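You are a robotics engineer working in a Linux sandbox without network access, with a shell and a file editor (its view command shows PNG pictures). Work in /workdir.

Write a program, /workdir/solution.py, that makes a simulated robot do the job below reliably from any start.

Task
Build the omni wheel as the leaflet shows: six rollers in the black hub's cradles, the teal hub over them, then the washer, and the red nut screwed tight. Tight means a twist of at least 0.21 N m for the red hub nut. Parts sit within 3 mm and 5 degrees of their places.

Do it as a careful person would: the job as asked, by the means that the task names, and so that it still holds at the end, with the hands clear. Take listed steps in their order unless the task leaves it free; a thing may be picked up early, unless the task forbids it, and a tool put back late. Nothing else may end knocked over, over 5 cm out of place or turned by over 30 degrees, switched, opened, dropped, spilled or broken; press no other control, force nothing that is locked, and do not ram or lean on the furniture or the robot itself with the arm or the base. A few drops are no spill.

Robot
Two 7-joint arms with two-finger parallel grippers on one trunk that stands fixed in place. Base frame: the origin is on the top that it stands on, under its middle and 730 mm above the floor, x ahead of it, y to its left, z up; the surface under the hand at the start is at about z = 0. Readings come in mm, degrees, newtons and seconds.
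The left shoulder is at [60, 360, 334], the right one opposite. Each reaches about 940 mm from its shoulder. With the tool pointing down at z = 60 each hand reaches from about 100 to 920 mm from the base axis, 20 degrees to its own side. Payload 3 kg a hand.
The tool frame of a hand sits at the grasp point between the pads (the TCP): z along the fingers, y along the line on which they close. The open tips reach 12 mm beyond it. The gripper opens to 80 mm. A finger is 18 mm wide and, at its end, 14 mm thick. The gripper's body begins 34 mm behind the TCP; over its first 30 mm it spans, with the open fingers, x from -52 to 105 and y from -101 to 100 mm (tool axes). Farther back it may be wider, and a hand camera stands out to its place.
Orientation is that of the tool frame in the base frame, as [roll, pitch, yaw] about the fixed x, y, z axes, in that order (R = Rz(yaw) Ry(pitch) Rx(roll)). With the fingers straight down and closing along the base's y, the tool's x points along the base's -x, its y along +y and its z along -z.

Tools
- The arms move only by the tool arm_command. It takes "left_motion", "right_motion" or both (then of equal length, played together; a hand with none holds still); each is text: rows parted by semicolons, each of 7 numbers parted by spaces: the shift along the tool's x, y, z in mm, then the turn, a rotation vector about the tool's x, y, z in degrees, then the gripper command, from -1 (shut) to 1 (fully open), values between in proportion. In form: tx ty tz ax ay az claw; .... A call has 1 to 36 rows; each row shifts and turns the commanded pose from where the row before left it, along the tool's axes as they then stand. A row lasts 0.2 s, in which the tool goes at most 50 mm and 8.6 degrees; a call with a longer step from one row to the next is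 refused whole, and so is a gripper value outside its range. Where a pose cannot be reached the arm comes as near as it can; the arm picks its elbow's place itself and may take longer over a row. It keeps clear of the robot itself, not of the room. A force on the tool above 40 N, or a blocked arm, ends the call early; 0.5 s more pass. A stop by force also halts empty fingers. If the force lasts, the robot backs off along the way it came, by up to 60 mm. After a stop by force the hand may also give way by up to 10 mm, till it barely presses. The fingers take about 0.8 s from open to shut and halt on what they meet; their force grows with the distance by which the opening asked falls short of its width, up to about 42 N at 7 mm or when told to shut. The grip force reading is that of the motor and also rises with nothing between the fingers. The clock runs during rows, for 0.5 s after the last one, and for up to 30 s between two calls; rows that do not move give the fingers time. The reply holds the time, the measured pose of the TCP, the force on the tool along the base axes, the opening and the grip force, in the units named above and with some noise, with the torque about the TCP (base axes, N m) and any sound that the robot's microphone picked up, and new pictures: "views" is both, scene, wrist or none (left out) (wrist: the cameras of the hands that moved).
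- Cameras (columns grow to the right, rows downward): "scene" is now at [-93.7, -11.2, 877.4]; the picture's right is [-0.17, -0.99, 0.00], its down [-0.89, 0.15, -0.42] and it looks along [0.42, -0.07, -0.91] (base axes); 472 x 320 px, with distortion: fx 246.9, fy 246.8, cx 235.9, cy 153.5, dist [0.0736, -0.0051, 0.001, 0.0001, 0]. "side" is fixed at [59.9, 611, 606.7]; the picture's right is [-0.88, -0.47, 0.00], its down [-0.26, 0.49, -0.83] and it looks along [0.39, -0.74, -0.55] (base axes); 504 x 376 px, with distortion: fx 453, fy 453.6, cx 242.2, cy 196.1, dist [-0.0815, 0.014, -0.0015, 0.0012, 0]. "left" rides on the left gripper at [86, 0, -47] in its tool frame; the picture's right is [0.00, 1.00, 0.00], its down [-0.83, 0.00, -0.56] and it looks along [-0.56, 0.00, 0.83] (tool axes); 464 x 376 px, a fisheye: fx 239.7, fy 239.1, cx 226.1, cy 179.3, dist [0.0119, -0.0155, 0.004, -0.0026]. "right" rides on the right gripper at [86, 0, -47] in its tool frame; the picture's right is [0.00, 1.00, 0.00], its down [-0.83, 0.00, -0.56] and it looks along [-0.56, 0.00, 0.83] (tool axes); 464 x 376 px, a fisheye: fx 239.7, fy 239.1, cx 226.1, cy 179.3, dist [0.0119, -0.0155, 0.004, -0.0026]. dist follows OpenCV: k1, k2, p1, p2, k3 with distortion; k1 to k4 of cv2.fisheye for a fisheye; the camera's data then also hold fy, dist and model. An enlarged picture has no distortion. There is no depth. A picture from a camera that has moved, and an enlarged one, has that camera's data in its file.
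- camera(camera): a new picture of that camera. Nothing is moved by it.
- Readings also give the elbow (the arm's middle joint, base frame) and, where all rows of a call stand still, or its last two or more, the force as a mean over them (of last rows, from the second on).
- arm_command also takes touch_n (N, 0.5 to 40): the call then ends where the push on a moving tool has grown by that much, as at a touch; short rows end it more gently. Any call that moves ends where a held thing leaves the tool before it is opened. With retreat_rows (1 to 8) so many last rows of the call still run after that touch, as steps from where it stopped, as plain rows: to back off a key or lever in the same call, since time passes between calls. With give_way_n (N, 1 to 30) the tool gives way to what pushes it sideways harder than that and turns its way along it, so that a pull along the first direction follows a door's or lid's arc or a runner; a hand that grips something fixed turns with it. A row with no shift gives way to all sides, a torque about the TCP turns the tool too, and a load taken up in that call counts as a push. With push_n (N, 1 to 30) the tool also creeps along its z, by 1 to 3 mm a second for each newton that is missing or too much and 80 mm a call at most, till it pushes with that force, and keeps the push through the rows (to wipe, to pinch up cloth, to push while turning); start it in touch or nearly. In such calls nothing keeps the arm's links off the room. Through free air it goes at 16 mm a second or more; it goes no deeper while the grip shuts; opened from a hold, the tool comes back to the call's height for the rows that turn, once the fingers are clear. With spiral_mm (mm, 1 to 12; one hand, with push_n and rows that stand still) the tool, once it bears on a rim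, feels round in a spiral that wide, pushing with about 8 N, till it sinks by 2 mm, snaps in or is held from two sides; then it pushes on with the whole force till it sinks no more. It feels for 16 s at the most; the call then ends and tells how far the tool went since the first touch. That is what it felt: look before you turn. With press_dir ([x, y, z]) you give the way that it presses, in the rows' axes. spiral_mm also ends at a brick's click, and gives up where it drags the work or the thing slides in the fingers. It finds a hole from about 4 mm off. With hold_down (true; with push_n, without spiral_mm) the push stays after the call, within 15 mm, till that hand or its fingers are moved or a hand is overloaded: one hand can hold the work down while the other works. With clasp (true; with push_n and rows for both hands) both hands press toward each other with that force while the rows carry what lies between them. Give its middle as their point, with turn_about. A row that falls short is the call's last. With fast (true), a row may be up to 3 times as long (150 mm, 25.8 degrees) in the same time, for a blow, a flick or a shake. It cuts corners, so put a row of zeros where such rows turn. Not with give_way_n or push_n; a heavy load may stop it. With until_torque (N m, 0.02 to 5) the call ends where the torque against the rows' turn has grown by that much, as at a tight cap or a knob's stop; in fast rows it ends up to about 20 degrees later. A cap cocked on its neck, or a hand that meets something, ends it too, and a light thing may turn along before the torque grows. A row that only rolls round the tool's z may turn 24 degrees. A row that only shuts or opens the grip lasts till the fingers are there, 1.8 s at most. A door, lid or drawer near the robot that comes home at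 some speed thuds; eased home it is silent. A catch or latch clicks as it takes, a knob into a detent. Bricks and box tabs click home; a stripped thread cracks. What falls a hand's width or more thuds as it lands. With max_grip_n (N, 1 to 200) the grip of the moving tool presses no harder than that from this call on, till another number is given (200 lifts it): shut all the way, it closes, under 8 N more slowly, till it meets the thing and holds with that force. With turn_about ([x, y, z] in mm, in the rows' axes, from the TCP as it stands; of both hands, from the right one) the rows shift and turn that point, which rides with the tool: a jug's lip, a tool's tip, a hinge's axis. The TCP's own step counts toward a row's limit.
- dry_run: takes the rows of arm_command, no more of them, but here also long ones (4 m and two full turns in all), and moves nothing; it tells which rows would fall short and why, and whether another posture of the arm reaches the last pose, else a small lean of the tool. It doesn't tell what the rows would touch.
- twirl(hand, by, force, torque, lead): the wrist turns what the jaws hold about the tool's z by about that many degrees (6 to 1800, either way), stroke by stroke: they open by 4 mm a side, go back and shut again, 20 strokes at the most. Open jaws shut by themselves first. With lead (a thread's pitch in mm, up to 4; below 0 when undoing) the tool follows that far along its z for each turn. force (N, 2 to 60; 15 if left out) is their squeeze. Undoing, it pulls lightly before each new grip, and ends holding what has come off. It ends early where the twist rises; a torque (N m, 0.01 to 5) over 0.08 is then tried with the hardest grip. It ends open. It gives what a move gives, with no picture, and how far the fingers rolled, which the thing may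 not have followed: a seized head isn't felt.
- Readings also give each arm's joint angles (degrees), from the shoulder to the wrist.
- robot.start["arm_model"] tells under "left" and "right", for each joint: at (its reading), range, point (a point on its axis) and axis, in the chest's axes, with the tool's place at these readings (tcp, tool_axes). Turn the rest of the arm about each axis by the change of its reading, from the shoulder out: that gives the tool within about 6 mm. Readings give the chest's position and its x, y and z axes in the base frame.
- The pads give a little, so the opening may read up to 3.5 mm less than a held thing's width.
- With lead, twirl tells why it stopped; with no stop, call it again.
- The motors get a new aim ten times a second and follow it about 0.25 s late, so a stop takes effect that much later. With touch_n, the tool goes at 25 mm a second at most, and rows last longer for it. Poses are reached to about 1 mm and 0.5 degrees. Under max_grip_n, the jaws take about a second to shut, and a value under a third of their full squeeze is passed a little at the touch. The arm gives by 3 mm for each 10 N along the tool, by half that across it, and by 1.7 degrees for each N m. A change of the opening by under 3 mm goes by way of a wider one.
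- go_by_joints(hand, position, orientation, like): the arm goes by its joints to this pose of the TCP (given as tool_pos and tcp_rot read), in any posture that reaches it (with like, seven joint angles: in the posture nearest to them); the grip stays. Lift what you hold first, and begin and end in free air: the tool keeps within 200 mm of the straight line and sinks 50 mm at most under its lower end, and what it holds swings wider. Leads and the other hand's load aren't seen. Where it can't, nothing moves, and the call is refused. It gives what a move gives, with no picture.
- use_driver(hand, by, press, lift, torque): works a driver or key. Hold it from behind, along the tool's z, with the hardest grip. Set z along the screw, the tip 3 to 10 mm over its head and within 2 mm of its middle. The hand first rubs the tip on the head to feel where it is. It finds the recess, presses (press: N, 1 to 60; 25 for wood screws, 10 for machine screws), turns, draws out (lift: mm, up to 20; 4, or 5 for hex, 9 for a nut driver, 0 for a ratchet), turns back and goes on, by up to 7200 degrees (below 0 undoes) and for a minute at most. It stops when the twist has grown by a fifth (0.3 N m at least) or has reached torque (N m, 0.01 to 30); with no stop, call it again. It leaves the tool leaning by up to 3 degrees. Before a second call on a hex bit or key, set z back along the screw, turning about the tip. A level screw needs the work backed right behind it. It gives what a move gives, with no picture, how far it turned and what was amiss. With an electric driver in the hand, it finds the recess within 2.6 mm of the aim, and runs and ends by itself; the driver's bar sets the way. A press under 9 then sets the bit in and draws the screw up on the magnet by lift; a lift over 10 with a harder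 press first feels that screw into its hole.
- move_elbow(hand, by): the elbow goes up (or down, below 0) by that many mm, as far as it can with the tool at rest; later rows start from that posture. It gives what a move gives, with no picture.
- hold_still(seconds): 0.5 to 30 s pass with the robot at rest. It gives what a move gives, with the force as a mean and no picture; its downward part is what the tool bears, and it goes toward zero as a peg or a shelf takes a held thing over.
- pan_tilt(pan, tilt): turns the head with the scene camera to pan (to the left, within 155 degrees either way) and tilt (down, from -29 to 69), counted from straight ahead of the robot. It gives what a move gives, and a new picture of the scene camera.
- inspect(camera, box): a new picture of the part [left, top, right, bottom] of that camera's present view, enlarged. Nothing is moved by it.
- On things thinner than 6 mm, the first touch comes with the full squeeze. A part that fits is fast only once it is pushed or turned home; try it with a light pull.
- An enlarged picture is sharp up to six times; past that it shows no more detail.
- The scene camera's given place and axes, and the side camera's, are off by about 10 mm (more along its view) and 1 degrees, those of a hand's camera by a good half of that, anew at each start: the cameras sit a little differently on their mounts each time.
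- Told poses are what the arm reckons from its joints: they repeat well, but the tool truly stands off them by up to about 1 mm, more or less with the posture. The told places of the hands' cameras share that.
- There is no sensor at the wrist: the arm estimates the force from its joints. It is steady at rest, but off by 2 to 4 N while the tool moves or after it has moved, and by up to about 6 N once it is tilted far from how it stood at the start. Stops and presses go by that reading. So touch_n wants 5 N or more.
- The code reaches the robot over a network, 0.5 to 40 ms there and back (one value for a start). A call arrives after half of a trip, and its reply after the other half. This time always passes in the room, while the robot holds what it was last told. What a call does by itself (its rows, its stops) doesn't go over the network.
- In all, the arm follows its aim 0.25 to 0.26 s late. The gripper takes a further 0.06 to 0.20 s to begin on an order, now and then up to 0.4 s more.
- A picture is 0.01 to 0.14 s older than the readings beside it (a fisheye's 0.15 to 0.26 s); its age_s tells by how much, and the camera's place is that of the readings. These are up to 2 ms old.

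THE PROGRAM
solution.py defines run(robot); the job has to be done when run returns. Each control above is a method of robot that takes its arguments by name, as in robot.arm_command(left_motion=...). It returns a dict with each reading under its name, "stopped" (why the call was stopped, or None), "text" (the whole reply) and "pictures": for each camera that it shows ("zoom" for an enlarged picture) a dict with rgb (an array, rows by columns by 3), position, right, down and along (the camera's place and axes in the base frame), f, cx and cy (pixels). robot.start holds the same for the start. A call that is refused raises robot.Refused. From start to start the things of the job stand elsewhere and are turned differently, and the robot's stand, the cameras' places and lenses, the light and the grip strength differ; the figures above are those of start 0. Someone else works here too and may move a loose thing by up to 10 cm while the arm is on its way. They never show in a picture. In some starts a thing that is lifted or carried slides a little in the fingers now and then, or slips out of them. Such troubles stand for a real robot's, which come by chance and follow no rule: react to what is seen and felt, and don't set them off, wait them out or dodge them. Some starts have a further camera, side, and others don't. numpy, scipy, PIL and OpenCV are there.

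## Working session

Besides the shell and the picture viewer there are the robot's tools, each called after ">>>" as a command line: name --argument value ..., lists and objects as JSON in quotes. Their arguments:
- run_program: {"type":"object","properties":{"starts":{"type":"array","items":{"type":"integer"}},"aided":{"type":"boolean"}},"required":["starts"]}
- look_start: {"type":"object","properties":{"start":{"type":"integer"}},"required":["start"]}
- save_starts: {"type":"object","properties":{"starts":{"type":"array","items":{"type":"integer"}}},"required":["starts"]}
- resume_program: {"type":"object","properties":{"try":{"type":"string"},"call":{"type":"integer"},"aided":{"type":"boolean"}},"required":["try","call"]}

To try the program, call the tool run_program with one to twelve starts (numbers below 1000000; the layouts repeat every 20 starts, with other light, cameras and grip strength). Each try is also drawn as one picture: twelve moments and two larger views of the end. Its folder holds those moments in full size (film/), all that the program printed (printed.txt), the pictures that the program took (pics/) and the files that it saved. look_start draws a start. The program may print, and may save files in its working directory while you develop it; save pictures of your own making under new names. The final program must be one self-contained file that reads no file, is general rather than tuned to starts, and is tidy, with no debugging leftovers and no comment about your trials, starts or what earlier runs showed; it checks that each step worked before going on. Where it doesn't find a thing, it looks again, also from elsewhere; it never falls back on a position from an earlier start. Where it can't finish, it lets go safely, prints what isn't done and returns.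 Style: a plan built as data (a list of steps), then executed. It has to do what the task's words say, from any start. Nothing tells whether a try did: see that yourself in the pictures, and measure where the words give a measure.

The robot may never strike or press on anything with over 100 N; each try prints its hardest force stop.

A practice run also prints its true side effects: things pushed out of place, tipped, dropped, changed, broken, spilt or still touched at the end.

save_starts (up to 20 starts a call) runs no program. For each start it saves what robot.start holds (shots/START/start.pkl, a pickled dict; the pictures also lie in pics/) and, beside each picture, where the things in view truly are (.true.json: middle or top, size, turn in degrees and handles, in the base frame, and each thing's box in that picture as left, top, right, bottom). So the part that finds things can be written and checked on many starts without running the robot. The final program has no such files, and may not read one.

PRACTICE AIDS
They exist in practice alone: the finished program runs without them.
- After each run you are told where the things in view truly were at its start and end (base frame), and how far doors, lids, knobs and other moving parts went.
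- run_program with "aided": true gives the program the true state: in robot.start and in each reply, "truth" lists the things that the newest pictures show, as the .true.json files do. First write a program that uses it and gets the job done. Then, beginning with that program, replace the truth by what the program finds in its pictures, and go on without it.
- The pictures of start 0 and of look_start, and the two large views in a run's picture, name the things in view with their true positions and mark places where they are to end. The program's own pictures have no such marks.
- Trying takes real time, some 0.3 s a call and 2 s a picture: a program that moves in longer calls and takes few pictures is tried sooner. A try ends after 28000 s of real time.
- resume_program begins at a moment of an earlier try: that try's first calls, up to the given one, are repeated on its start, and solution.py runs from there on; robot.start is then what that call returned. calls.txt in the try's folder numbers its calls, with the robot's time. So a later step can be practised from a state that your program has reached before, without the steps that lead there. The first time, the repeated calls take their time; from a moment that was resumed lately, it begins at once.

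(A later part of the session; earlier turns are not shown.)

```bash
cd /workdir && cat src/d_world.py src/e_see.py
```

```text
# ---------------------------------------------------------------- solids and clearance

def box(xs, ys, zs, rounding=0.0):
    """A solid: its pose, its half sizes and the radius of its upright edges."""
    low, high = np.transpose([xs, ys, zs]).astype(float)
    return pose((low + high) / 2), (high - low) / 2, rounding


def post(x, y, radius, bottom, top):
    return box((x - radius, x + radius), (y - radius, y + radius), (bottom, top), radius)


def rod(a, b, radius):
    a, b = np.array(a, float), np.array(b, float)
    axes = Rotation.align_vectors([unit(b - a)], [UP])[0].as_matrix()
    return pose((a + b) / 2, axes), np.array([radius, radius, norm(b - a) / 2]), radius


def moved(T, solids):
    return [(T @ P, half, rounding) for P, half, rounding in solids]


def corners_of(solid):
    P, half, _ = solid
    return apply(P, block(*np.c_[-half, half]))


class Obstacles:
    def __init__(self, solids):
        self.back = np.array([inv(P) for P, _, _ in solids])
        self.half = np.array([half for _, half, _ in solids])
        self.rounding = np.array([rounding for _, _, rounding in solids])

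    def distances(self, points, which=slice(None)):
        back, rounding = self.back[which], self.rounding[which, None]
        over = np.abs(points @ back[:, :3, :3].transpose(0, 2, 1) + back[:, None, :3, 3]) - self.half[which, None]
        beside = beyond_corner(over[..., 0] + rounding, over[..., 1] + rounding) - rounding
        return beyond_corner(beside, over[..., 2])

    def clearance(self, balls, T=np.eye(4)):
        """The least gap to a cloud of balls (x, y, z, radius) at pose T, up to 20 mm."""
        points = apply(T, balls[:, :3])
        middle = points.mean(0)
        near = self.distances(middle[None])[:, 0] < (norm(points - middle) + balls[:, 3]).max() + 20
        return (self.distances(points, near) - balls[:, 3]).min(initial=20.0)


def beyond_corner(a, b):
    return np.hypot(np.maximum(a, 0), np.maximum(b, 0)) + np.minimum(np.maximum(a, b), 0)


def balls(points, radius):
    return np.c_[points, np.full(len(points), radius)]


def shell(xs, ys, zs, step):
    """Points over the faces of a box."""
    axes = [np.linspace(a, b, math.ceil(abs(b - a) / step) + 1) for a, b in (xs, ys, zs)]
    points = block(*axes)
    return points[((points == points.min(0)) | (points == points.max(0))).any(1)]


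FINGER = np.vstack([balls(shell((-9, 9), (0, np.interp(z, (-22, -6), (26, 14.5))), (z, z), 4.9), 0.0 if z > -8 else 1.0)
                    for z in (12, 8, 4, 0, -6, -11, -16, -22, -28)])
PALM = np.vstack([balls(shell((-20, 20), (-101, 101), (-34, -34), 10), 4), balls(shell((-26, 26), (-101, 101), (-55, -115), 30), 6),
                  balls(shell((-52, -31), (-28, 28), (-44, -82), 14), 5), balls(shell((72, 106), (-12, 12), (-49, -83), 17), 5),
                  balls(lathe([(50, -105), (60, -135), (50, -165)], 10), 15)])


@functools.lru_cache(maxsize=64)
def gripper(opening):
    """The gripper as two clouds of balls in the tool frame."""
    finger = FINGER + [0, opening / 2, 0, 0]
    return [np.vstack([finger, finger * [1, -1, 1, 1]]), PALM]


def limbs(bones):
    """Balls along the arm from the elbow to the flange."""
    return np.vstack([balls(np.linspace(bones[1], bones[2], 8), 70), balls(np.linspace(bones[2], bones[3], 3), 62)])


def arm_solids(hand):
    bones = hand.arm.bones(hand.posture)
    return ([rod(a - 60 * unit(b - a), b + 60 * unit(b - a), 70) for a, b in zip(bones, bones[1:])]
            + moved(hand.tool, [box((-60, 115), (-110, 110), (-210, 20))]))


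TRUNK = [post(0, 0, 52, 0, 45), rod((0, 0, 0), (-20, 0, 250), 30), rod((-20, 0, 250), (-140, 0, 900), 35),
         *(solid for y in (-360, 360) for solid in (
             post(60, y, 100, 0, 140), post(60, y, 75, 140, 300), rod((60, y - 125, 334), (60, y + 125, 334), 70)))]

# The kit board and the black hub, about the foot of the hub's axis.
BOARD = box((-108, 92), (-290, 290), (0, BOARD_TOP))
BOARD_PEGS = [post(0, -145, 14.5, 8, 13), post(0, -145, 7.5, 8, 21), post(-38, -245, 4, 8, 16),
              post(40, -245, 10, 8, 17), post(40, -245, 4, 8, 22),
              *(box((x - 3, x + 3), (y - 6.2, y + 6.2), (8, 24)) for x in (-52, -16, 25, 61) for y in (118, 171.4, 225))]
CRADLES = [solid for k in range(6) for solid in moved(turn('z', 60 * k), [
    box((35, 43), (-5, 5), (8, 25)), box((43, 52), (-9.5, 9.5), (8, 25))])]
SPINDLE = [post(0, 0, 15, 8, 13.5), post(0, 0, 12, 8, 21), post(0, 0, 8, 8, 35.5), post(0, 0, 4, 8, 53)]
SPOKES = [solid for k in range(3) for solid in moved(turn('z', 60 * k), [box((-50, 50), (-4.5, 4.5), (8, 14))])]
WORKSPACE = [box((-900, 900), (-1200, 1200), (-50, 0)), box((400, 900), (-1200, 1200), (0, 1200)),
             box((-110, 900), (640, 1200), (0, 1200))]
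WASHER_POST = pose([40, -245, 18.5])

# The leaflet, about the middle of its front foot; LEAFLET_FACE has x to the right and y up the page.
LEAFLET_FACE = turn('y', 26.8) @ pose(axes=np.array([[0, 0, -1], [-1, 0, 0], [0, 1, 0]]))
LEAFLET = moved(LEAFLET_FACE, [box((-211, 211), (2, 300), (-90, 0))])
LEAFLET_FIGURES = [(-150, 97, 11, 9), (-114, 129, 11, 9), (126, 68.5, 52, 52), (-25, 73, 67, 41), (-151, 47, 45, 29)]


# ---------------------------------------------------------------- the parts

Grip = namedtuple('Grip', 'cost hold width')
Part = namedtuple('Part', 'kind pose')


def grips(width, level, bite, least, pitches, offsets, yaws=(0,), cost=0.0):
    """Ways to hold a part across its y axis at the height level, the tips reaching bite beyond it."""
    return [Grip(cost + abs(pitch) / 10 + abs(offset) / 3,
                 pose([offset, 0, TIP - max(least, bite - 9 * abs(math.sin(math.radians(pitch))))])
                 @ turn('y', 180 + pitch) @ turn('z', yaw) @ pose([0, 0, -level]), width)
            for pitch in pitches for offset in offsets for yaw in yaws]


def tilted(tilts, headings):
    return [turn('z', heading) @ turn('y', tilt) for tilt in tilts for heading in headings]


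class Kind:
    """What is known of a part. In its own frame it lies flat, with its middle at the origin."""

    def __init__(self, name, colour, pieces, solids, axis, turns, attitudes, grips, seats, pins=()):
        self.name, self.colour, self.pieces, self.solids, self.axis = name, colour, pieces, solids, axis
        self.turns, self.attitudes, self.grips, self.seats, self.pins = np.array(turns), attitudes, grips, seats, pins
        self.points = np.vstack(pieces)
        self.radius = norm(self.points).max()
        self.balls = balls(np.vstack([self.points[::3], *pins]), 1.0)

    def bodies(self, T):
        return [apply(T, piece) for piece in self.pieces]


ROLLER = Kind(
    'roller', orange,
    [apply(turn('y', 90), lathe([(9.98 - 2.2 * (z / 15) ** 2, z) for z in np.linspace(-15, 15, 11)]))],
    [rod((-15, 0, 0), (15, 0, 0), 9), rod((-8, 0, 0), (8, 0, 0), 10), rod((-19.5, 0, 0), (19.5, 0, 0), 2)], 0,
    [turn('z', flip) @ turn('x', spin) for flip in (0, 180) for spin in range(-180, 180, 4)],
    tilted([0], range(0, 180, 15)) + tilted([35], range(0, 360, 30)),
    grips(20, 0, 4, 3, range(-40, 41, 10), (0, -3, 3, -6, 6, -9, 9)) + grips(39, 0, 4, 4, [0], (0, -5, 5), [90], 5),
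    [turn('z', 30 + 60 * k) @ pose([42, 0, 19]) @ turn('z', 90) for k in range(6)],
    [block((15 * end, 19.5 * end), (-2, 2), (-2, 2)) for end in (1, -1)])
TEAL_HUB = Kind(
    'teal hub', teal,
    [lathe([(15.65, -7.5), (15.65, 7.5)]), *sixfold(block((12, 38), (-3.3, 3.3), (-7.5, -0.8))),
     *sixfold(np.vstack([block([x], (-w, w), (-7.5, -1)) for x, w in ((36.9, 3.4), (49.6, 10.15), (50.65, 0.1))]))],
    [post(0, 0, 16, -7.5, 7.5), *(s for k in range(6) for s in moved(turn('z', 60 * k), [
        box((0, 40), (-3, 3), (-7.5, -1)), box((39, 51), (-10, 10), (-7.5, -1))]))], 2,
    [turn('z', 60 * k) for k in range(6)], tilted([0], range(0, 60, 6)),
    grips(32, 4.5, 4, 0, range(-30, 31, 10), (0, -4, 4), (0, 15, 30, 45)), [pose([0, 0, 29.7])])
WASHER = Kind(
    'washer', None, [lathe([(14, -1.5), (14, 1.5)])], [post(0, 0, 14, -1.5, 1.5)], 2,
    [turn('z', spin) for spin in range(0, 360, 15)], [np.eye(4)],
    grips(28, 0, 3.5, 2.5, range(-20, 21, 10), [0]) + grips(28, 0, 1, 1, [0], (0, -4, 4), cost=2), [pose([0, 0, 38.7])])
WASHER_RIMS = [(13.56, 1.5, (-1, 1)), (14, 1.12, (0, 1)), (14, -1.12, (0.2, 1)), (5.19, 1.5, (-1, 1)), (4.35, 0.75, (-1, 0))]
NUT = Kind(
    'nut', red, [lathe([(12.9, -3.9), (13.6, -3.2), (13.6, 5.8), (12.9, 6.5)]), lathe([(8.5, -6.5), (8.5, -3.9)])],
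    [post(0, 0, 14, -6.5, 6.5)], 2,
    [turn('z', spin) for spin in range(0, 360, 15)], [np.eye(4)] + tilted((20, 40), range(0, 360, 45)),
    grips(28, 1.5, 4.5, 2, range(-50, 51, 10), (0, -4, 4)), [pose([0, 0, 46.7])])


# ---------------------------------------------------------------- finding things

def blue(rgb):
    r, g, b = shares(rgb)
    return below(r - b, -0.03, 0.1)


def find_bulky(view, hub):
    """Solids for large dark things, such as a tote, that stand behind the board."""
    level, places = view.from_above(view.rgb.max(-1), apply(hub, [200, 0, 45]), 620, 5.0)
    near = apply(inv(hub), places)
    behind = (near[..., 0] > 105) & (near[..., 0] < 390) & (level > 0)
    mask = (behind & (level < 0.55 * np.median(level[behind]))).astype(np.uint8)
    mask = cv2.morphologyEx(mask, cv2.MORPH_OPEN, np.ones((4, 4), np.uint8))
    count, labels, stats, _ = cv2.connectedComponentsWithStats(mask)
    solids = []
    for label in 1 + np.flatnonzero(stats[1:, 4] * 25 > 12000):
        low, high = np.percentile(near[labels == label], (0.5, 99.5), axis=0)
        solids.append(box((low[0] - 5, high[0] + 5), (low[1] - 10, high[1] + 10), (0, 95)))
    return moved(hub, solids)


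def find_leaflet(view, hub):
    """Pose of the leaflet behind the board, found by the outlines of its coloured figures, or None."""
    r, g, b = shares(view.rgb)
    vivid = np.clip(np.abs(r - g - np.median(r - g)) / 0.25, 0, 1)

    def marks(grow):
        return apply(LEAFLET_FACE, np.vstack([circle(1, count=16) * [a + grow, b + grow, 0] + [x, y, 0]
                                              for x, y, a, b in LEAFLET_FIGURES]))

    def placed(x):
        return hub @ pose([x[0], x[1], 0]) @ turn('z', x[2])

    def contrast(image, points):
        values = view.sample(image, view.project(points))
        return values[..., :80].mean(-1) - values[..., 80:].mean(-1)

    coarse, fine = np.vstack([marks(-7), marks(9)]), np.vstack([marks(-3), marks(3)])
    blurred = cv2.GaussianBlur(vivid, (0, 0), 2 * view.focal[0] / view.eye[2])
    shifts = block(range(100, 281, 5), range(-140, 141, 5), [0])
    best = (-1, None)
    for yaw in range(-20, 21, 2):
        scores = contrast(blurred, apply(hub, apply(turn('z', yaw), coarse) + shifts[:, None]))
        best = max(best, (scores.max(), [*shifts[scores.argmax(), :2], yaw]))
    x = np.array(best[1])
    found = minimize(lambda v: -contrast(vivid, apply(placed(v), fine)), x, method='Nelder-Mead',
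                     options={'initial_simplex': x + np.vstack([np.zeros(3), np.diag([3, 3, 1])]), 'xatol': 0.1})
    return placed(found.x) if -found.fun > 0.25 else None


def board_yaw(view, hub):
    """The board's yaw, from its edges, or None."""
    def level(T):
        return np.r_[T[2, 3] / 0.5, T[:2, 2] / 0.003]

    T, share = fit_outline([view], [corners_of(BOARD)], blue, hub, level, (14, 10, 6, 4, 3))
    return bearing(T[:3, 0]) if share > 0.5 else None


def levelled(kind, T):
    """The same part, with its own z as nearly upward as its symmetry allows."""
    if kind.axis == 2:
        return T
    side = np.cross(UP, T[:3, 0])
    if norm(side) < 0.1:
        return T
    return pose(T[:3, 3], np.column_stack([T[:3, 0], unit(side), np.cross(T[:3, 0], unit(side))]))


def slant(kind, T):
    """How far a part is from lying flat, in degrees."""
    return abs(angle(T[:3, kind.axis], UP) - (90 if kind is ROLLER else 0))


def misfit(kind, T, seat):
    """How far a part is from a seat: distance and angle, heeding its symmetry."""
    askew = angle(T[:3, kind.axis], seat[:3, kind.axis])
    if kind is ROLLER:
        askew = min(askew, 180 - askew)
    if kind is TEAL_HUB:
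        askew = max(askew, abs(wrap(bearing(T[:3, 0]) - bearing(seat[:3, 0]), 60)))
    return norm(T[:3, 3] - seat[:3, 3]), askew


def fit_part(views, kind, T, belief, screens=(), reaches=(4, 3, 2, 1, 0.6)):
    if kind is WASHER:
        ray = unit(T[:3, 3] - views[0].eye)
        starts = [pose(ray * further) @ T for further in (0, -3, 3)]
        T, match = fit_rims(views[0], WASHER_RIMS, starts, belief, screens, reaches[0])
        return T, match / 0.75

    def hiding(view, at):
        return [*screens, *(apply(at, pin) for pin in kind.pins)]

    return fit_outline(views, kind.pieces, kind.colour, T, belief, reaches, hiding)


def near_to(expected, shift, swing):
    """The belief that a part is about where it is expected."""
    return lambda T: np.r_[(T[:3, 3] - expected[:3, 3]) / shift, rotvec(inv(expected) @ T) / swing]


def ball_about(middle, radius):
    return middle + np.vstack([circle(radius, z, 12) for z in (-radius / 3, radius / 3)])


class Bench:
    """What has been seen on the table."""

    def __init__(self, hub):
        self.hub = hub
        self.leaflet = None
        self.bulky = []
        self.parts = []

    def seats(self, kind):
        return [self.hub @ seat for seat in kind.seats]

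    def sits_in(self, part, seat):
        off, askew = misfit(part.kind, part.pose, seat)
        return off < 2.2 and askew < 5

    def seated(self, part):
        return any(self.sits_in(part, seat) for seat in self.seats(part.kind))

    def loose(self, kind):
        return [part for part in self.parts if part.kind is kind and not self.seated(part)]

    def free_seats(self, kind):
        return [seat for seat in self.seats(kind)
                if not any(part.kind is kind and self.sits_in(part, seat) for part in self.parts)]

    def forget(self, part):
        self.parts = [other for other in self.parts if other is not part]

    def furniture(self):
        return moved(self.hub, WORKSPACE) + self.bulky + (moved(self.leaflet, LEAFLET) if self.leaflet is not None else [])

    def solids(self, without=None):
        return (self.furniture() + moved(self.hub, [BOARD] + BOARD_PEGS + CRADLES + SPINDLE + SPOKES)
                + [solid for part in self.parts if part is not without for solid in moved(part.pose, part.kind.solids)])

    def ground(self, points):
        """Height of the table or the board under the points."""
        over = np.abs(apply(inv(self.hub @ BOARD[0]), points)[..., :2]) - BOARD[1][:2]
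        return BOARD_TOP * np.clip(0.5 - over.max(-1) / 3, 0, 1)

    def gap(self, kind, T):
        points = apply(T, np.vstack([kind.points, *kind.pins]))
        return (points[:, 2] - self.ground(points)).min()

    def resting(self, kind, T):
        return raised(T, -self.gap(kind, T))

    def lies(self, kind):
        """The belief that a part rests on the ground, likely level."""
        return lambda T: np.r_[3 * soft(self.gap(kind, T) / 1.5), (T[2, 0] if kind is ROLLER else T[:2, 2]) / 0.3]

    def search(self, view, kind, around, score, screens):
        """The pose of the part that best explains a score picture, or None."""
        spot = view.at_height(view.project(around), 15)
        matches = [slide_onto(view, kind.pieces, pose(spot) @ attitude, score) for attitude in kind.attitudes]
        fits = []
        for level in (True, False):
            for match, T in sorted((m for m in matches if (slant(kind, m[1]) < 1) == level), key=lambda m: -m[0])[:2]:
                if match > 0.45:
                    for _ in range(2):
                        T = pose(view.at_height(view.project(T[:3, 3]), self.resting(kind, T)[2, 3]), T[:3, :3])
                    fits.append(fit_part([view], kind, T, self.lies(kind), screens))
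        T, share = max(fits, key=lambda fit: fit[1] - slant(kind, fit[0]) / 250, default=(None, 0))
        return levelled(kind, T) if share > 0.5 else None

    def shadows(self, view, kind, swell):
        """Mask of the known parts of a kind and of the furniture that bears colours like theirs."""
        bodies = [body for part in self.parts if part.kind is kind for body in kind.bodies(part.pose)]
        page = apply(self.leaflet @ LEAFLET_FACE, shell((-205, 205), (12, 297), (0, 0), 20))
        return (silhouette(view, bodies, swell)
                | silhouette(view, [page] + [corners_of(solid) for solid in self.bulky]))

    def still_there(self, view, part, screens):
        others = [body for other in self.parts if other.pose[2, 3] > part.pose[2, 3] + 3
                  for body in other.kind.bodies(other.pose)]
        shape = silhouette(view, part.kind.bodies(part.pose)) & ~silhouette(view, others + screens)
        return shape.sum() < 10 or part.kind.colour(view.rgb[shape]).mean() > 0.55

    def update(self, hand):
        """Checks the known parts against a wide picture, and looks closer at what is new in it."""
        wide, fingers = hand.view(), hand.fingers()
        self.parts = [part for part in self.parts if part.kind is WASHER or self.still_there(wide, part, fingers)]
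        for kind in (TEAL_HUB, NUT, ROLLER):
            mask = (kind.colour(wide.rgb) > 0.5) & ~self.shadows(wide, kind, 2)
            _, _, stats, middles = cv2.connectedComponentsWithStats(mask.astype(np.uint8))
            for pixels, middle in sorted(zip(stats[1:, 4], middles[1:]), key=lambda blob: -blob[0]):
                spot = wide.at_height(middle, 15)
                area = pixels * (norm(spot - wide.eye) / wide.focal[0]) ** 2
                x, y, _ = apply(inv(self.hub), spot)
                wanted = len(kind.seats) - sum(part.kind is kind for part in self.parts)
                if wanted > 0 and 0.2 < area / kind.radius ** 2 < 9 and -330 < x < 390 and abs(y) < 540:
                    view = hand.zoom(ball_about(spot, kind.radius + 35))
                    for _ in range(wanted):
                        T = self.search(view, kind, spot, kind.colour(view.rgb) * ~self.shadows(view, kind, 1), fingers)
                        if T is None:
                            break
                        self.parts.append(Part(kind, T))
```

```bash
cd /workdir && cat src/f_plan.py src/g_job.py
```

```text
# ---------------------------------------------------------------- planning

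STAND_OFF = 40.0
Grasp = namedtuple('Grasp', 'cost tool grip opening')
Drop = namedtuple('Drop', 'cost tool place')


def leans(tools):
    return np.degrees(np.arccos(np.clip(-tools[:, 2, 2], -1, 1)))


def glide(A, B, middle, long_way):
    """Poses from A to B: round the point middle, or straight if that is None; turning either way round."""
    spin = (B @ inv(A))[:3, :3]
    yaw = math.degrees(math.atan2(spin[1, 0] - spin[0, 1], spin[0, 0] + spin[1, 1]))
    lean = rotvec(inv(turn('z', yaw) @ A) @ B)
    yaw -= long_way * math.copysign(360, yaw)
    a, b = A[:3, 3], B[:3, 3]
    count = math.ceil(max(norm(b - a) / 20, (abs(yaw) + norm(lean)) / 7.5, 1))
    poses = []
    for s in np.arange(1, count + 1) / count:
        place = a + s * (b - a)
        if middle is not None:
            u, v = (a - middle)[:2], (b - middle)[:2]
            place[:2] = middle[:2] + unit((place - middle)[:2]) * (norm(u) + s * (norm(v) - norm(u)))
        poses.append(pose(place, (turn('z', yaw * s) @ A @ nudge([0, 0, 0, *(lean * s)]))[:3, :3]))
    return poses


class Planner:
    """Finds grasps, ways to set down, and routes for one hand, clear of everything but the given part."""

    def __init__(self, bench, hand, other, without=None):
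        self.bench, self.hand = bench, hand
        beside = arm_solids(other) if other else []
        self.solids = bench.solids(without)
        self.things = Obstacles(self.solids + TRUNK + beside)
        self.large = Obstacles(bench.furniture() + TRUNK[:3] + beside)

    def clearance(self, tools, clouds):
        least = 20.0
        for T in tools:
            for cloud in clouds:
                least = min(least, self.things.clearance(cloud, T))
                if least < 0:
                    return least
        return least

    def arm_clear(self, q):
        return self.large.clearance(limbs(self.hand.arm.bones(q))) > 0

    def best_first(self, costs, tools, above, judge):
        """Yields (cost, index, extra) for the usable tools, cheapest first.

        above gives the pose that a tool comes from; judge gives its clearance and the extra."""
        order = np.argsort(costs, kind='stable')
        order = order[np.isfinite(costs[order]) & self.hand.arm.may_reach(tools[order])]
        found = []
        for first in range(0, len(order), 24):
            batch = order[first:first + 24]
            clear = [(i, gap, extra) for i in batch for gap, extra in [judge(i)] if gap > 0.3]
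            if clear:
                postures, strain = self.hand.arm.solve([T for i, _, _ in clear for T in (tools[i], above(tools[i]))])
                found += [(costs[i] + worst + 0.7 * max(0, 3 - gap), i, extra)
                          for (i, gap, extra), q, worst in zip(clear, postures[::2], strain.reshape(-1, 2).max(1))
                          if np.isfinite(worst) and self.arm_clear(q)]
            found.sort(key=lambda entry: entry[0])
            while found and found[0][0] <= costs[batch[-1]] + 1:
                yield found.pop(0)
        yield from found

    def grasps(self, part, choices, near=None):
        """Yields the ways to pick up a part by the given grips, best first; near favours a tool pose."""
        kind = part.kind
        tools = np.concatenate([part.pose @ kind.turns @ inv(grip.hold) for grip in choices])
        which = np.repeat(np.arange(len(choices)), len(kind.turns))
        lean = leans(tools)
        costs = np.where(lean < 58, np.array([grip.cost for grip in choices])[which] + lean / 12, np.inf)
        if near is not None:
            swing = Rotation.from_matrix((inv(near) @ tools)[:, :3, :3]).magnitude()
            costs += np.degrees(swing) / 20

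        def judge(i):
            way = [backed(tools[i], by) for by in (0, 10, 22, STAND_OFF)]
            width = choices[which[i]].width
            snug = self.clearance(way, gripper(width + 5))
            roomy = self.clearance(way, gripper(width + 10)) if snug > 0.3 else snug
            return (roomy, width + 10) if roomy > min(snug - 0.5, 2) else (min(snug, 2), width + 5)

        for cost, i, opening in self.best_first(costs, tools, lambda T: backed(T, STAND_OFF), judge):
            yield Grasp(cost, tools[i], choices[which[i]], opening)

    def drops(self, kind, hold, width, places, near=None):
        """Yields the ways to set a held part down at one of the places, best first."""
        tools = np.concatenate([place @ kind.turns @ inv(hold) for place in places])
        lean = leans(tools)
        costs = np.where(lean < 52, lean / 15, np.inf)
        if near is not None:
            costs += np.degrees(Rotation.from_matrix((inv(near) @ tools)[:, :3, :3]).magnitude()) / 150

        def judge(i):
            way = [raised(tools[i], 8 * (kind is WASHER)), backed(tools[i], 15), backed(tools[i], STAND_OFF), raised(tools[i], 15), raised(tools[i], 35)]
            return self.clearance(way, gripper(width + 5)), None

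        for cost, i, _ in self.best_first(costs, tools, lambda T: raised(T, 35), judge):
            yield Drop(cost, tools[i], tools[i] @ hold)

    def spare_places(self, kind, hands):
        """Roomy places on the board where a part can lie flat, if possible within the reach of both hands."""
        spots = np.array([self.bench.hub @ pose([x, y, BOARD_TOP]) for x in range(-80, 51, 13) for y in range(-220, 131, 14)])
        disc = balls(np.vstack([circle(r, 0, 24) for r in np.linspace(3, kind.radius + 8 * (kind is not TEAL_HUB), 5)]), 0)
        raised_things = Obstacles([solid for solid in self.solids if corners_of(solid)[:, 2].max() > BOARD_TOP + 1])
        room = np.array([raised_things.clearance(disc, raised(T, 4)) for T in spots])
        shared = np.all([hand.arm.may_reach(np.array([downward(T[:3, 3] + UP * 80, 0) for T in spots])) for hand in hands], 0)
        best = [i for i in np.argsort(-room - 20 * shared, kind='stable') if room[i] > 3][:4]
        return [self.bench.resting(kind, spots[i] @ turn('z', yaw))
                for i in best for yaw in (range(0, 180, 30) if kind is ROLLER else [0])]

    def route(self, goal, load=None):
        """A clear path from where the hand is to goal, or None; load is a cloud of balls that it carries."""
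        hand, here = self.hand, self.hand.tool
        clouds = gripper(hand.opening) + ([] if load is None else [load])
        needed = min(4.0, self.clearance([here, goal], clouds) - 0.5)
        over_hub = apply(self.bench.hub, [0, 0, 0])
        for height, middle, long_way in itertools.product((None, 85, 120, 180, 250, 330), (hand.arm.points[1], None, 'hub'), (0, 1)):
            if height is None:
                stops = [here, goal]
            else:
                stops = [here, *(raised(T, height - T[2, 3]) for T in (here, goal)), goal]
            if isinstance(middle, str):
                if height is None:
                    continue
                stops[2:2] = [pose(over_hub + UP * height, T[:3, :3]) for T in (here, goal)]
                middle = None
            path = [T for A, B in zip(stops, stops[1:])
                    for T in glide(A, B, middle, long_way and apart(A, B)[1] > 30)]
            if (long_way and apart(here, goal)[1] <= 30) or self.clearance(path, clouds) < needed:
                continue
            postures = hand.arm.track(hand.posture, path)
            if postures and all(self.arm_clear(q) for q in postures[::3]) and hand.in_reach(path):
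                return path
        return None


# ---------------------------------------------------------------- the job

LEAD = 1.25
TORQUE = 0.3


def fit_to_seat(kind, hold):
    """Whether a part held like this can go straight into its seat."""
    if kind is ROLLER:
        return abs(hold[1, 0]) < 0.3 and abs(hold[0, 3]) < 7.5
    if kind is NUT:
        return angle(hold[:3, 2], -UP) < 6 and abs(hold[0, 3]) < 3
    return hold[2, 2] < 0


class Job:
    def __init__(self, robot):
        self.robot = robot
        readings = dict(robot.start)
        self.hands = [Hand(robot, name, readings) for name in SIDES]
        self.hand = None
        self.bench = None
        attach(self)  # DEV

    # ---- moving about

    def planner(self, hand=None, without=None):
        hand = hand or self.hand
        other = next(h for h in self.hands if h is not hand)
        return Planner(self.bench, hand, other if other is not self.hand else None, without)

    def park(self, hand):
        if hand.tool[2, 3] < 340:
            if hand is self.hand:
                self.travel(self.lookout(hand))
            else:
                hand.move([raised(hand.tool, 380 - hand.tool[2, 3])])
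        hand.jump(downward([400, 360 * hand.side, 520], -90 * hand.side))
        if hand is self.hand:
            self.hand = None

    def lookout(self, hand):
        return downward(self.bench.hub[:3, 3] + [75, 30 * hand.side, 350], 0) @ turn('y', 26)

    def travel(self, goal, load=None, without=None):
        path = self.planner(without=without).route(goal, load)
        if path is None:
            raise Setback('no clear way')
        self.hand.move(path, 40)

    def call_out(self, hand):
        """Brings a hand to the lookout over the board; the other one keeps out of the way."""
        if self.hand not in (None, hand):
            self.park(self.hand)
        self.hand = hand
        if hand.tool[2, 3] < 340:
            self.travel(self.lookout(hand))
        hand.jump(self.lookout(hand))
        if not hand.calibrated:
            self.calibrate()
            self.call_out(hand)

    # ---- looking

    def find_kit(self):
        for hand in sorted(self.hands, key=lambda h: -h.tool[2, 3]):
            self.park(hand)
        for pan, tilt in ((0, 64), (30, 60), (-30, 60)):
            view = View(self.robot.pan_tilt(pan=pan, tilt=tilt)['pictures']['scene'])
            board = find_board(view)
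            if board is not None:
                self.bench = Bench(board @ pose([8, 0, 0]))
                self.bench.bulky = find_bulky(view, self.bench.hub)
                return
        raise Setback('the kit board is not in sight')

    def ring_view(self, reach):
        """A picture of the white ring round the black hub, and the ring's middle."""
        guess = apply(self.bench.hub, [0, 0, BOARD_TOP])
        view = self.hand.zoom(guess + circle(RING_RADIUS + reach))
        middle = fit_ring(view, search_ring(view, guess, reach))
        if middle is None:
            raise Setback('the ring round the hub is not in sight')
        return view, middle

    def calibrate(self):
        """Learns how the hand's camera sits, and from that the poses of the hub and the leaflet."""
        hand, bench = self.hand, self.bench
        hand.open(80)
        wide = hand.view()
        sightings = [self.ring_view(70)]
        bench.hub[:2, 3] = sightings[0][1][:2]
        if bench.leaflet is None:
            bench.leaflet = find_leaflet(wide, bench.hub)
        out = (bench.hub[:3, 3] - hand.arm.points[1]) * [1, 1, 0]
        spot = bench.hub[:3, 3] + unit(out) * max(0, 385 - norm(out))
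        for roll, height, further in ((-90, 150, 80), (-45, 90, 0), (0, 170, 0), (90, 150, 80), (170, 95, 0)):
            self.travel(downward(spot + UP * height + further * unit(out), bearing(out) - roll * hand.side))
            sightings.append(self.ring_view(25))
        hand.mount, middle, slack = fit_mount(*zip(*sightings))
        bench.hub[:2, 3] = middle[:2]
        wide.pose = wide.told @ hand.mount
        yaw, leaflet = board_yaw(wide, bench.hub), find_leaflet(wide, bench.hub)
        print(hand.name, 'mount', hand.mount[:3, 3], rotvec(hand.mount), 'hub', middle, slack, 'yaw', yaw)  # DEV
        if slack > 1.5 or yaw is None or leaflet is None:
            raise Setback('the pictures of the board do not agree')
        print('leaflet', apply(leaflet, [96.5, 0, 0]), bearing(leaflet[:3, 0]), 'bulky', [(P[:3, 3], h) for P, h, _ in bench.bulky])  # DEV
        bench.hub, bench.leaflet = pose(bench.hub[:3, 3]) @ turn('z', yaw), leaflet
        hand.calibrated = True

    def survey(self, hand=None):
        self.call_out(hand or self.hand or self.hands[0])
        self.bench.update(self.hand)
        show(self.bench)  # DEV

    def look_again(self, part):
        """The part as the hand's camera sees it from close by."""
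        hand, bench, kind = self.hand, self.bench, part.kind
        self.robot.note = 'close ' + kind.name  # DEV
        view = hand.zoom(ball_about(part.pose[:3, 3], kind.radius + 12))
        belief = near_to(part.pose, 2, 10) if kind is WASHER else bench.lies(kind)
        T, share = fit_part([view], kind, part.pose, belief, hand.fingers())
        if share < 0.85 and kind is not WASHER:
            found = bench.search(view, kind, part.pose[:3, 3], kind.colour(view.rgb), hand.fingers())
            if found is not None:
                T, share = max((T, share), fit_part([view], kind, found, belief, hand.fingers(), (1, 0.6)), key=lambda fit: fit[1])
        compare('close', kind, T, share)  # DEV
        bench.forget(part)
        if share < 0.6:
            raise Setback(f'the {kind.name} is not where it was')
        bench.parts.append(Part(kind, levelled(kind, T)))
        return bench.parts[-1]

    def look_in_hand(self, kind, hold, width):
        """Where the part truly sits in the tool's frame."""
        hand = self.hand
        if not width - 6 < hand.opening < width + 4:
            raise Setback(f'the {kind.name} is not in the fingers')
        expected = hand.tool @ hold
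        self.robot.note = 'held ' + kind.name  # DEV
        view = hand.zoom(ball_about(expected[:3, 3], kind.radius + 8))
        T, share = fit_part([view], kind, expected, near_to(expected, 3, 8), hand.fingers())
        compare('held', kind, T, share, hand)  # DEV
        if share < 0.6:
            raise Setback(f'the {kind.name} is not seen in the fingers')
        return inv(hand.tool) @ T

    # ---- handling

    def choose(self, kind, direct):
        """The best hand, part and grasp for taking a part to a free seat, or else to a spare place; None if there is none."""
        options = []
        choices = [grip for grip in kind.grips if not direct or fit_to_seat(kind, grip.hold)]
        for hand in sorted(self.hands, key=lambda h: h is not self.hand):
            for part in self.bench.loose(kind):
                planner, drops = self.planner(hand, part), {}
                places = self.bench.free_seats(kind) if direct else planner.spare_places(kind, self.hands)
                for grasp in itertools.islice(planner.grasps(part, choices), 60 if places else 0):
                    grip = grasp.grip
                    if id(grip) not in drops:
                        drops[id(grip)] = next(planner.drops(kind, grip.hold, grip.width, places), None)
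                    if drops[id(grip)]:
                        options.append((grasp.cost + drops[id(grip)].cost + 2 * (hand is not self.hand), hand, part, grasp))
                        break
                if options and options[-1][0] < 5:
                    return options[-1][1:]
        return min(options, key=lambda option: option[0])[1:] if options else None

    def pick(self, part, grasp):
        """Takes the part up; tells where it sits in the tool's frame."""
        hand = self.hand
        hand.open(grasp.opening)
        for _ in range(3):
            self.travel(backed(grasp.tool, STAND_OFF))
            part = self.look_again(part)
            planner = self.planner(without=part)
            grasp = next(itertools.chain(planner.grasps(part, [grasp.grip], hand.tool), planner.grasps(part, part.kind.grips, hand.tool)), None)
            if grasp is None:
                raise Setback(f'the {part.kind.name} cannot be taken this way')
            if abs(grasp.opening - hand.opening) > 2:
                hand.open(grasp.opening)
            off, askew = apart(backed(grasp.tool, STAND_OFF), hand.tool)
            if off < 15 and askew < 15:
                break
        else:
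            raise Setback(f'the {part.kind.name} keeps moving')
        hand.move([backed(grasp.tool, STAND_OFF), backed(grasp.tool, 22)], 10)
        hand.settle(backed(grasp.tool, 22))
        stopped = hand.follow([grasp.tool], 4, touch_n=8)
        self.bench.forget(part)
        if apart(hand.tool, grasp.tool)[0] > 2.5:
            raise Setback(f'the fingers met something on the way to the {part.kind.name} ({stopped})')
        hold = inv(hand.tool) @ part.pose
        hand.shut()
        print('   gripped', round(hand.opening, 1), hand.read('grasp_force'), 'posture', hand.posture)  # DEV
        hand.move([backed(hand.tool, STAND_OFF)], 10)
        return self.look_in_hand(part.kind, hold, grasp.grip.width)

    def carry(self, kind, hold, width, places, lift):
        """Brings the held part over one of the places; tells the place."""
        planner = self.planner()
        load = balls(apply(hold, kind.balls[:, :3]), 1.0)
        for drop in itertools.islice(planner.drops(kind, hold, width, places, self.hand.tool), 6):
            path = planner.route(raised(drop.tool, lift), load)
            if path:
                self.hand.move(path, 40)
                return drop.place
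        return None

    def let_go(self, width):
        self.hand.open(width + 5)
        self.hand.move([backed(self.hand.tool, STAND_OFF)], 8)

    def line_up(self, kind, hold, width, place, lift):
        """Brings the held part exactly over its place on the hub; tells the tool's pose with the part in that place."""
        hand, bench = self.hand, self.bench
        on_hub = inv(bench.hub) @ place
        guess = apply(bench.hub, [0, 0, BOARD_TOP])
        self.robot.note = 'ring'  # DEV
        middle = fit_ring(hand.zoom(guess + circle(RING_RADIUS + 6)), guess, doubt=0.3)
        if middle is None:
            raise Setback('the ring round the hub is not where it was')
        print('   ring', middle - guess)  # DEV
        bench.hub[:2, 3] = middle[:2]
        hold = self.look_in_hand(kind, hold, width)
        goal = raised(bench.hub @ on_hub, middle[2] - BOARD_TOP) @ inv(hold)
        hand.move([raised(goal, lift)], 5)
        hand.settle(raised(goal, lift))
        return goal, hold

    def check_seated(self, kind, place):
        self.robot.note = 'seated ' + kind.name  # DEV
        view = self.hand.zoom(ball_about(place[:3, 3], kind.radius + 8))
        T, share = fit_part([view], kind, place, near_to(place, 2, 10), self.hand.fingers())
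        compare('seated', kind, T, share)  # DEV
        print('   misfit', misfit(kind, T, place), (inv(self.bench.hub) @ T)[:3, 3], norm((inv(self.bench.hub) @ T)[:2, 3]))  # DEV
        self.bench.parts.append(Part(kind, place))

    def lay_aside(self, kind, hold, width):
        hand = self.hand
        place = self.carry(kind, hold, width, self.planner().spare_places(kind, self.hands), 35)
        if place is None:
            raise Setback(f'no place to lay the {kind.name} down')
        hold = self.look_in_hand(kind, hold, width)
        goal = raised(place, 0.5) @ inv(hold)
        hand.move([raised(goal, 12)], 10)
        hand.follow([goal], 3, touch_n=6)
        self.let_go(width)
        self.bench.parts.append(Part(kind, place))

    def fit_in(self, kind):
        bench = self.bench
        self.survey()
        if not bench.free_seats(kind):
            return
        if kind is WASHER and not bench.loose(kind):
            bench.parts.append(Part(WASHER, bench.hub @ WASHER_POST))
        choice = self.choose(kind, True) or self.choose(kind, False)
        if choice is None:
            raise Setback('no way')
        hand, part, grasp = choice
        print('plan', hand.name, kind.name, part.pose[:3, 3], 'cost', round(grasp.cost, 1), 'lean', leans(grasp.tool[None]), 'grip', round(grasp.grip.cost, 1), grasp.opening)  # DEV
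        if hand is not self.hand:
            self.call_out(hand)
        width = grasp.grip.width
        hold = self.pick(part, grasp)
        lift = 35 if kind is TEAL_HUB else 25
        place = self.carry(kind, hold, width, bench.free_seats(kind), lift + 5) if fit_to_seat(kind, hold) else None
        if place is None:
            return self.lay_aside(kind, hold, width)
        on_hub = inv(bench.hub) @ place
        goal, hold = self.line_up(kind, hold, width, place, lift - 10 * (kind is ROLLER))
        stopped = hand.follow([raised(goal, -3)], 2, touch_n=7)
        print('   lowered', hand.tool[:3, 3] - goal[:3, 3], hand.read('ft_force'), 'lean', leans(goal[None]), hand.posture)  # DEV
        if kind is NUT:
            hand.zoom(ball_about(place[:3, 3], 30))
            for _ in range(3):
                reply = hand.order('twirl', hand=hand.name, by=1800, force=15, torque=TORQUE, lead=LEAD)
                print(hand.tool[:3, 3] - goal[:3, 3], hand.opening, hand.read('wrist_torque'), hand.read('ft_force'))
                self.check_seated(kind, bench.hub @ on_hub)
        self.let_go(width)
        self.check_seated(kind, bench.hub @ on_hub)


def run(robot):
    job = Job(robot)
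    if job.bench is None:  # DEV
        job.find_kit()
    for kind in [ROLLER, TEAL_HUB, WASHER, NUT]:
        for _ in range(9):
            if job.bench.free_seats(kind):
                try:
                    job.fit_in(kind)
                except Setback as e:
                    print('SETBACK', e)
                    if job.hand.claw < -0.9 and job.hand.opening > 5: return
    job.survey()
```

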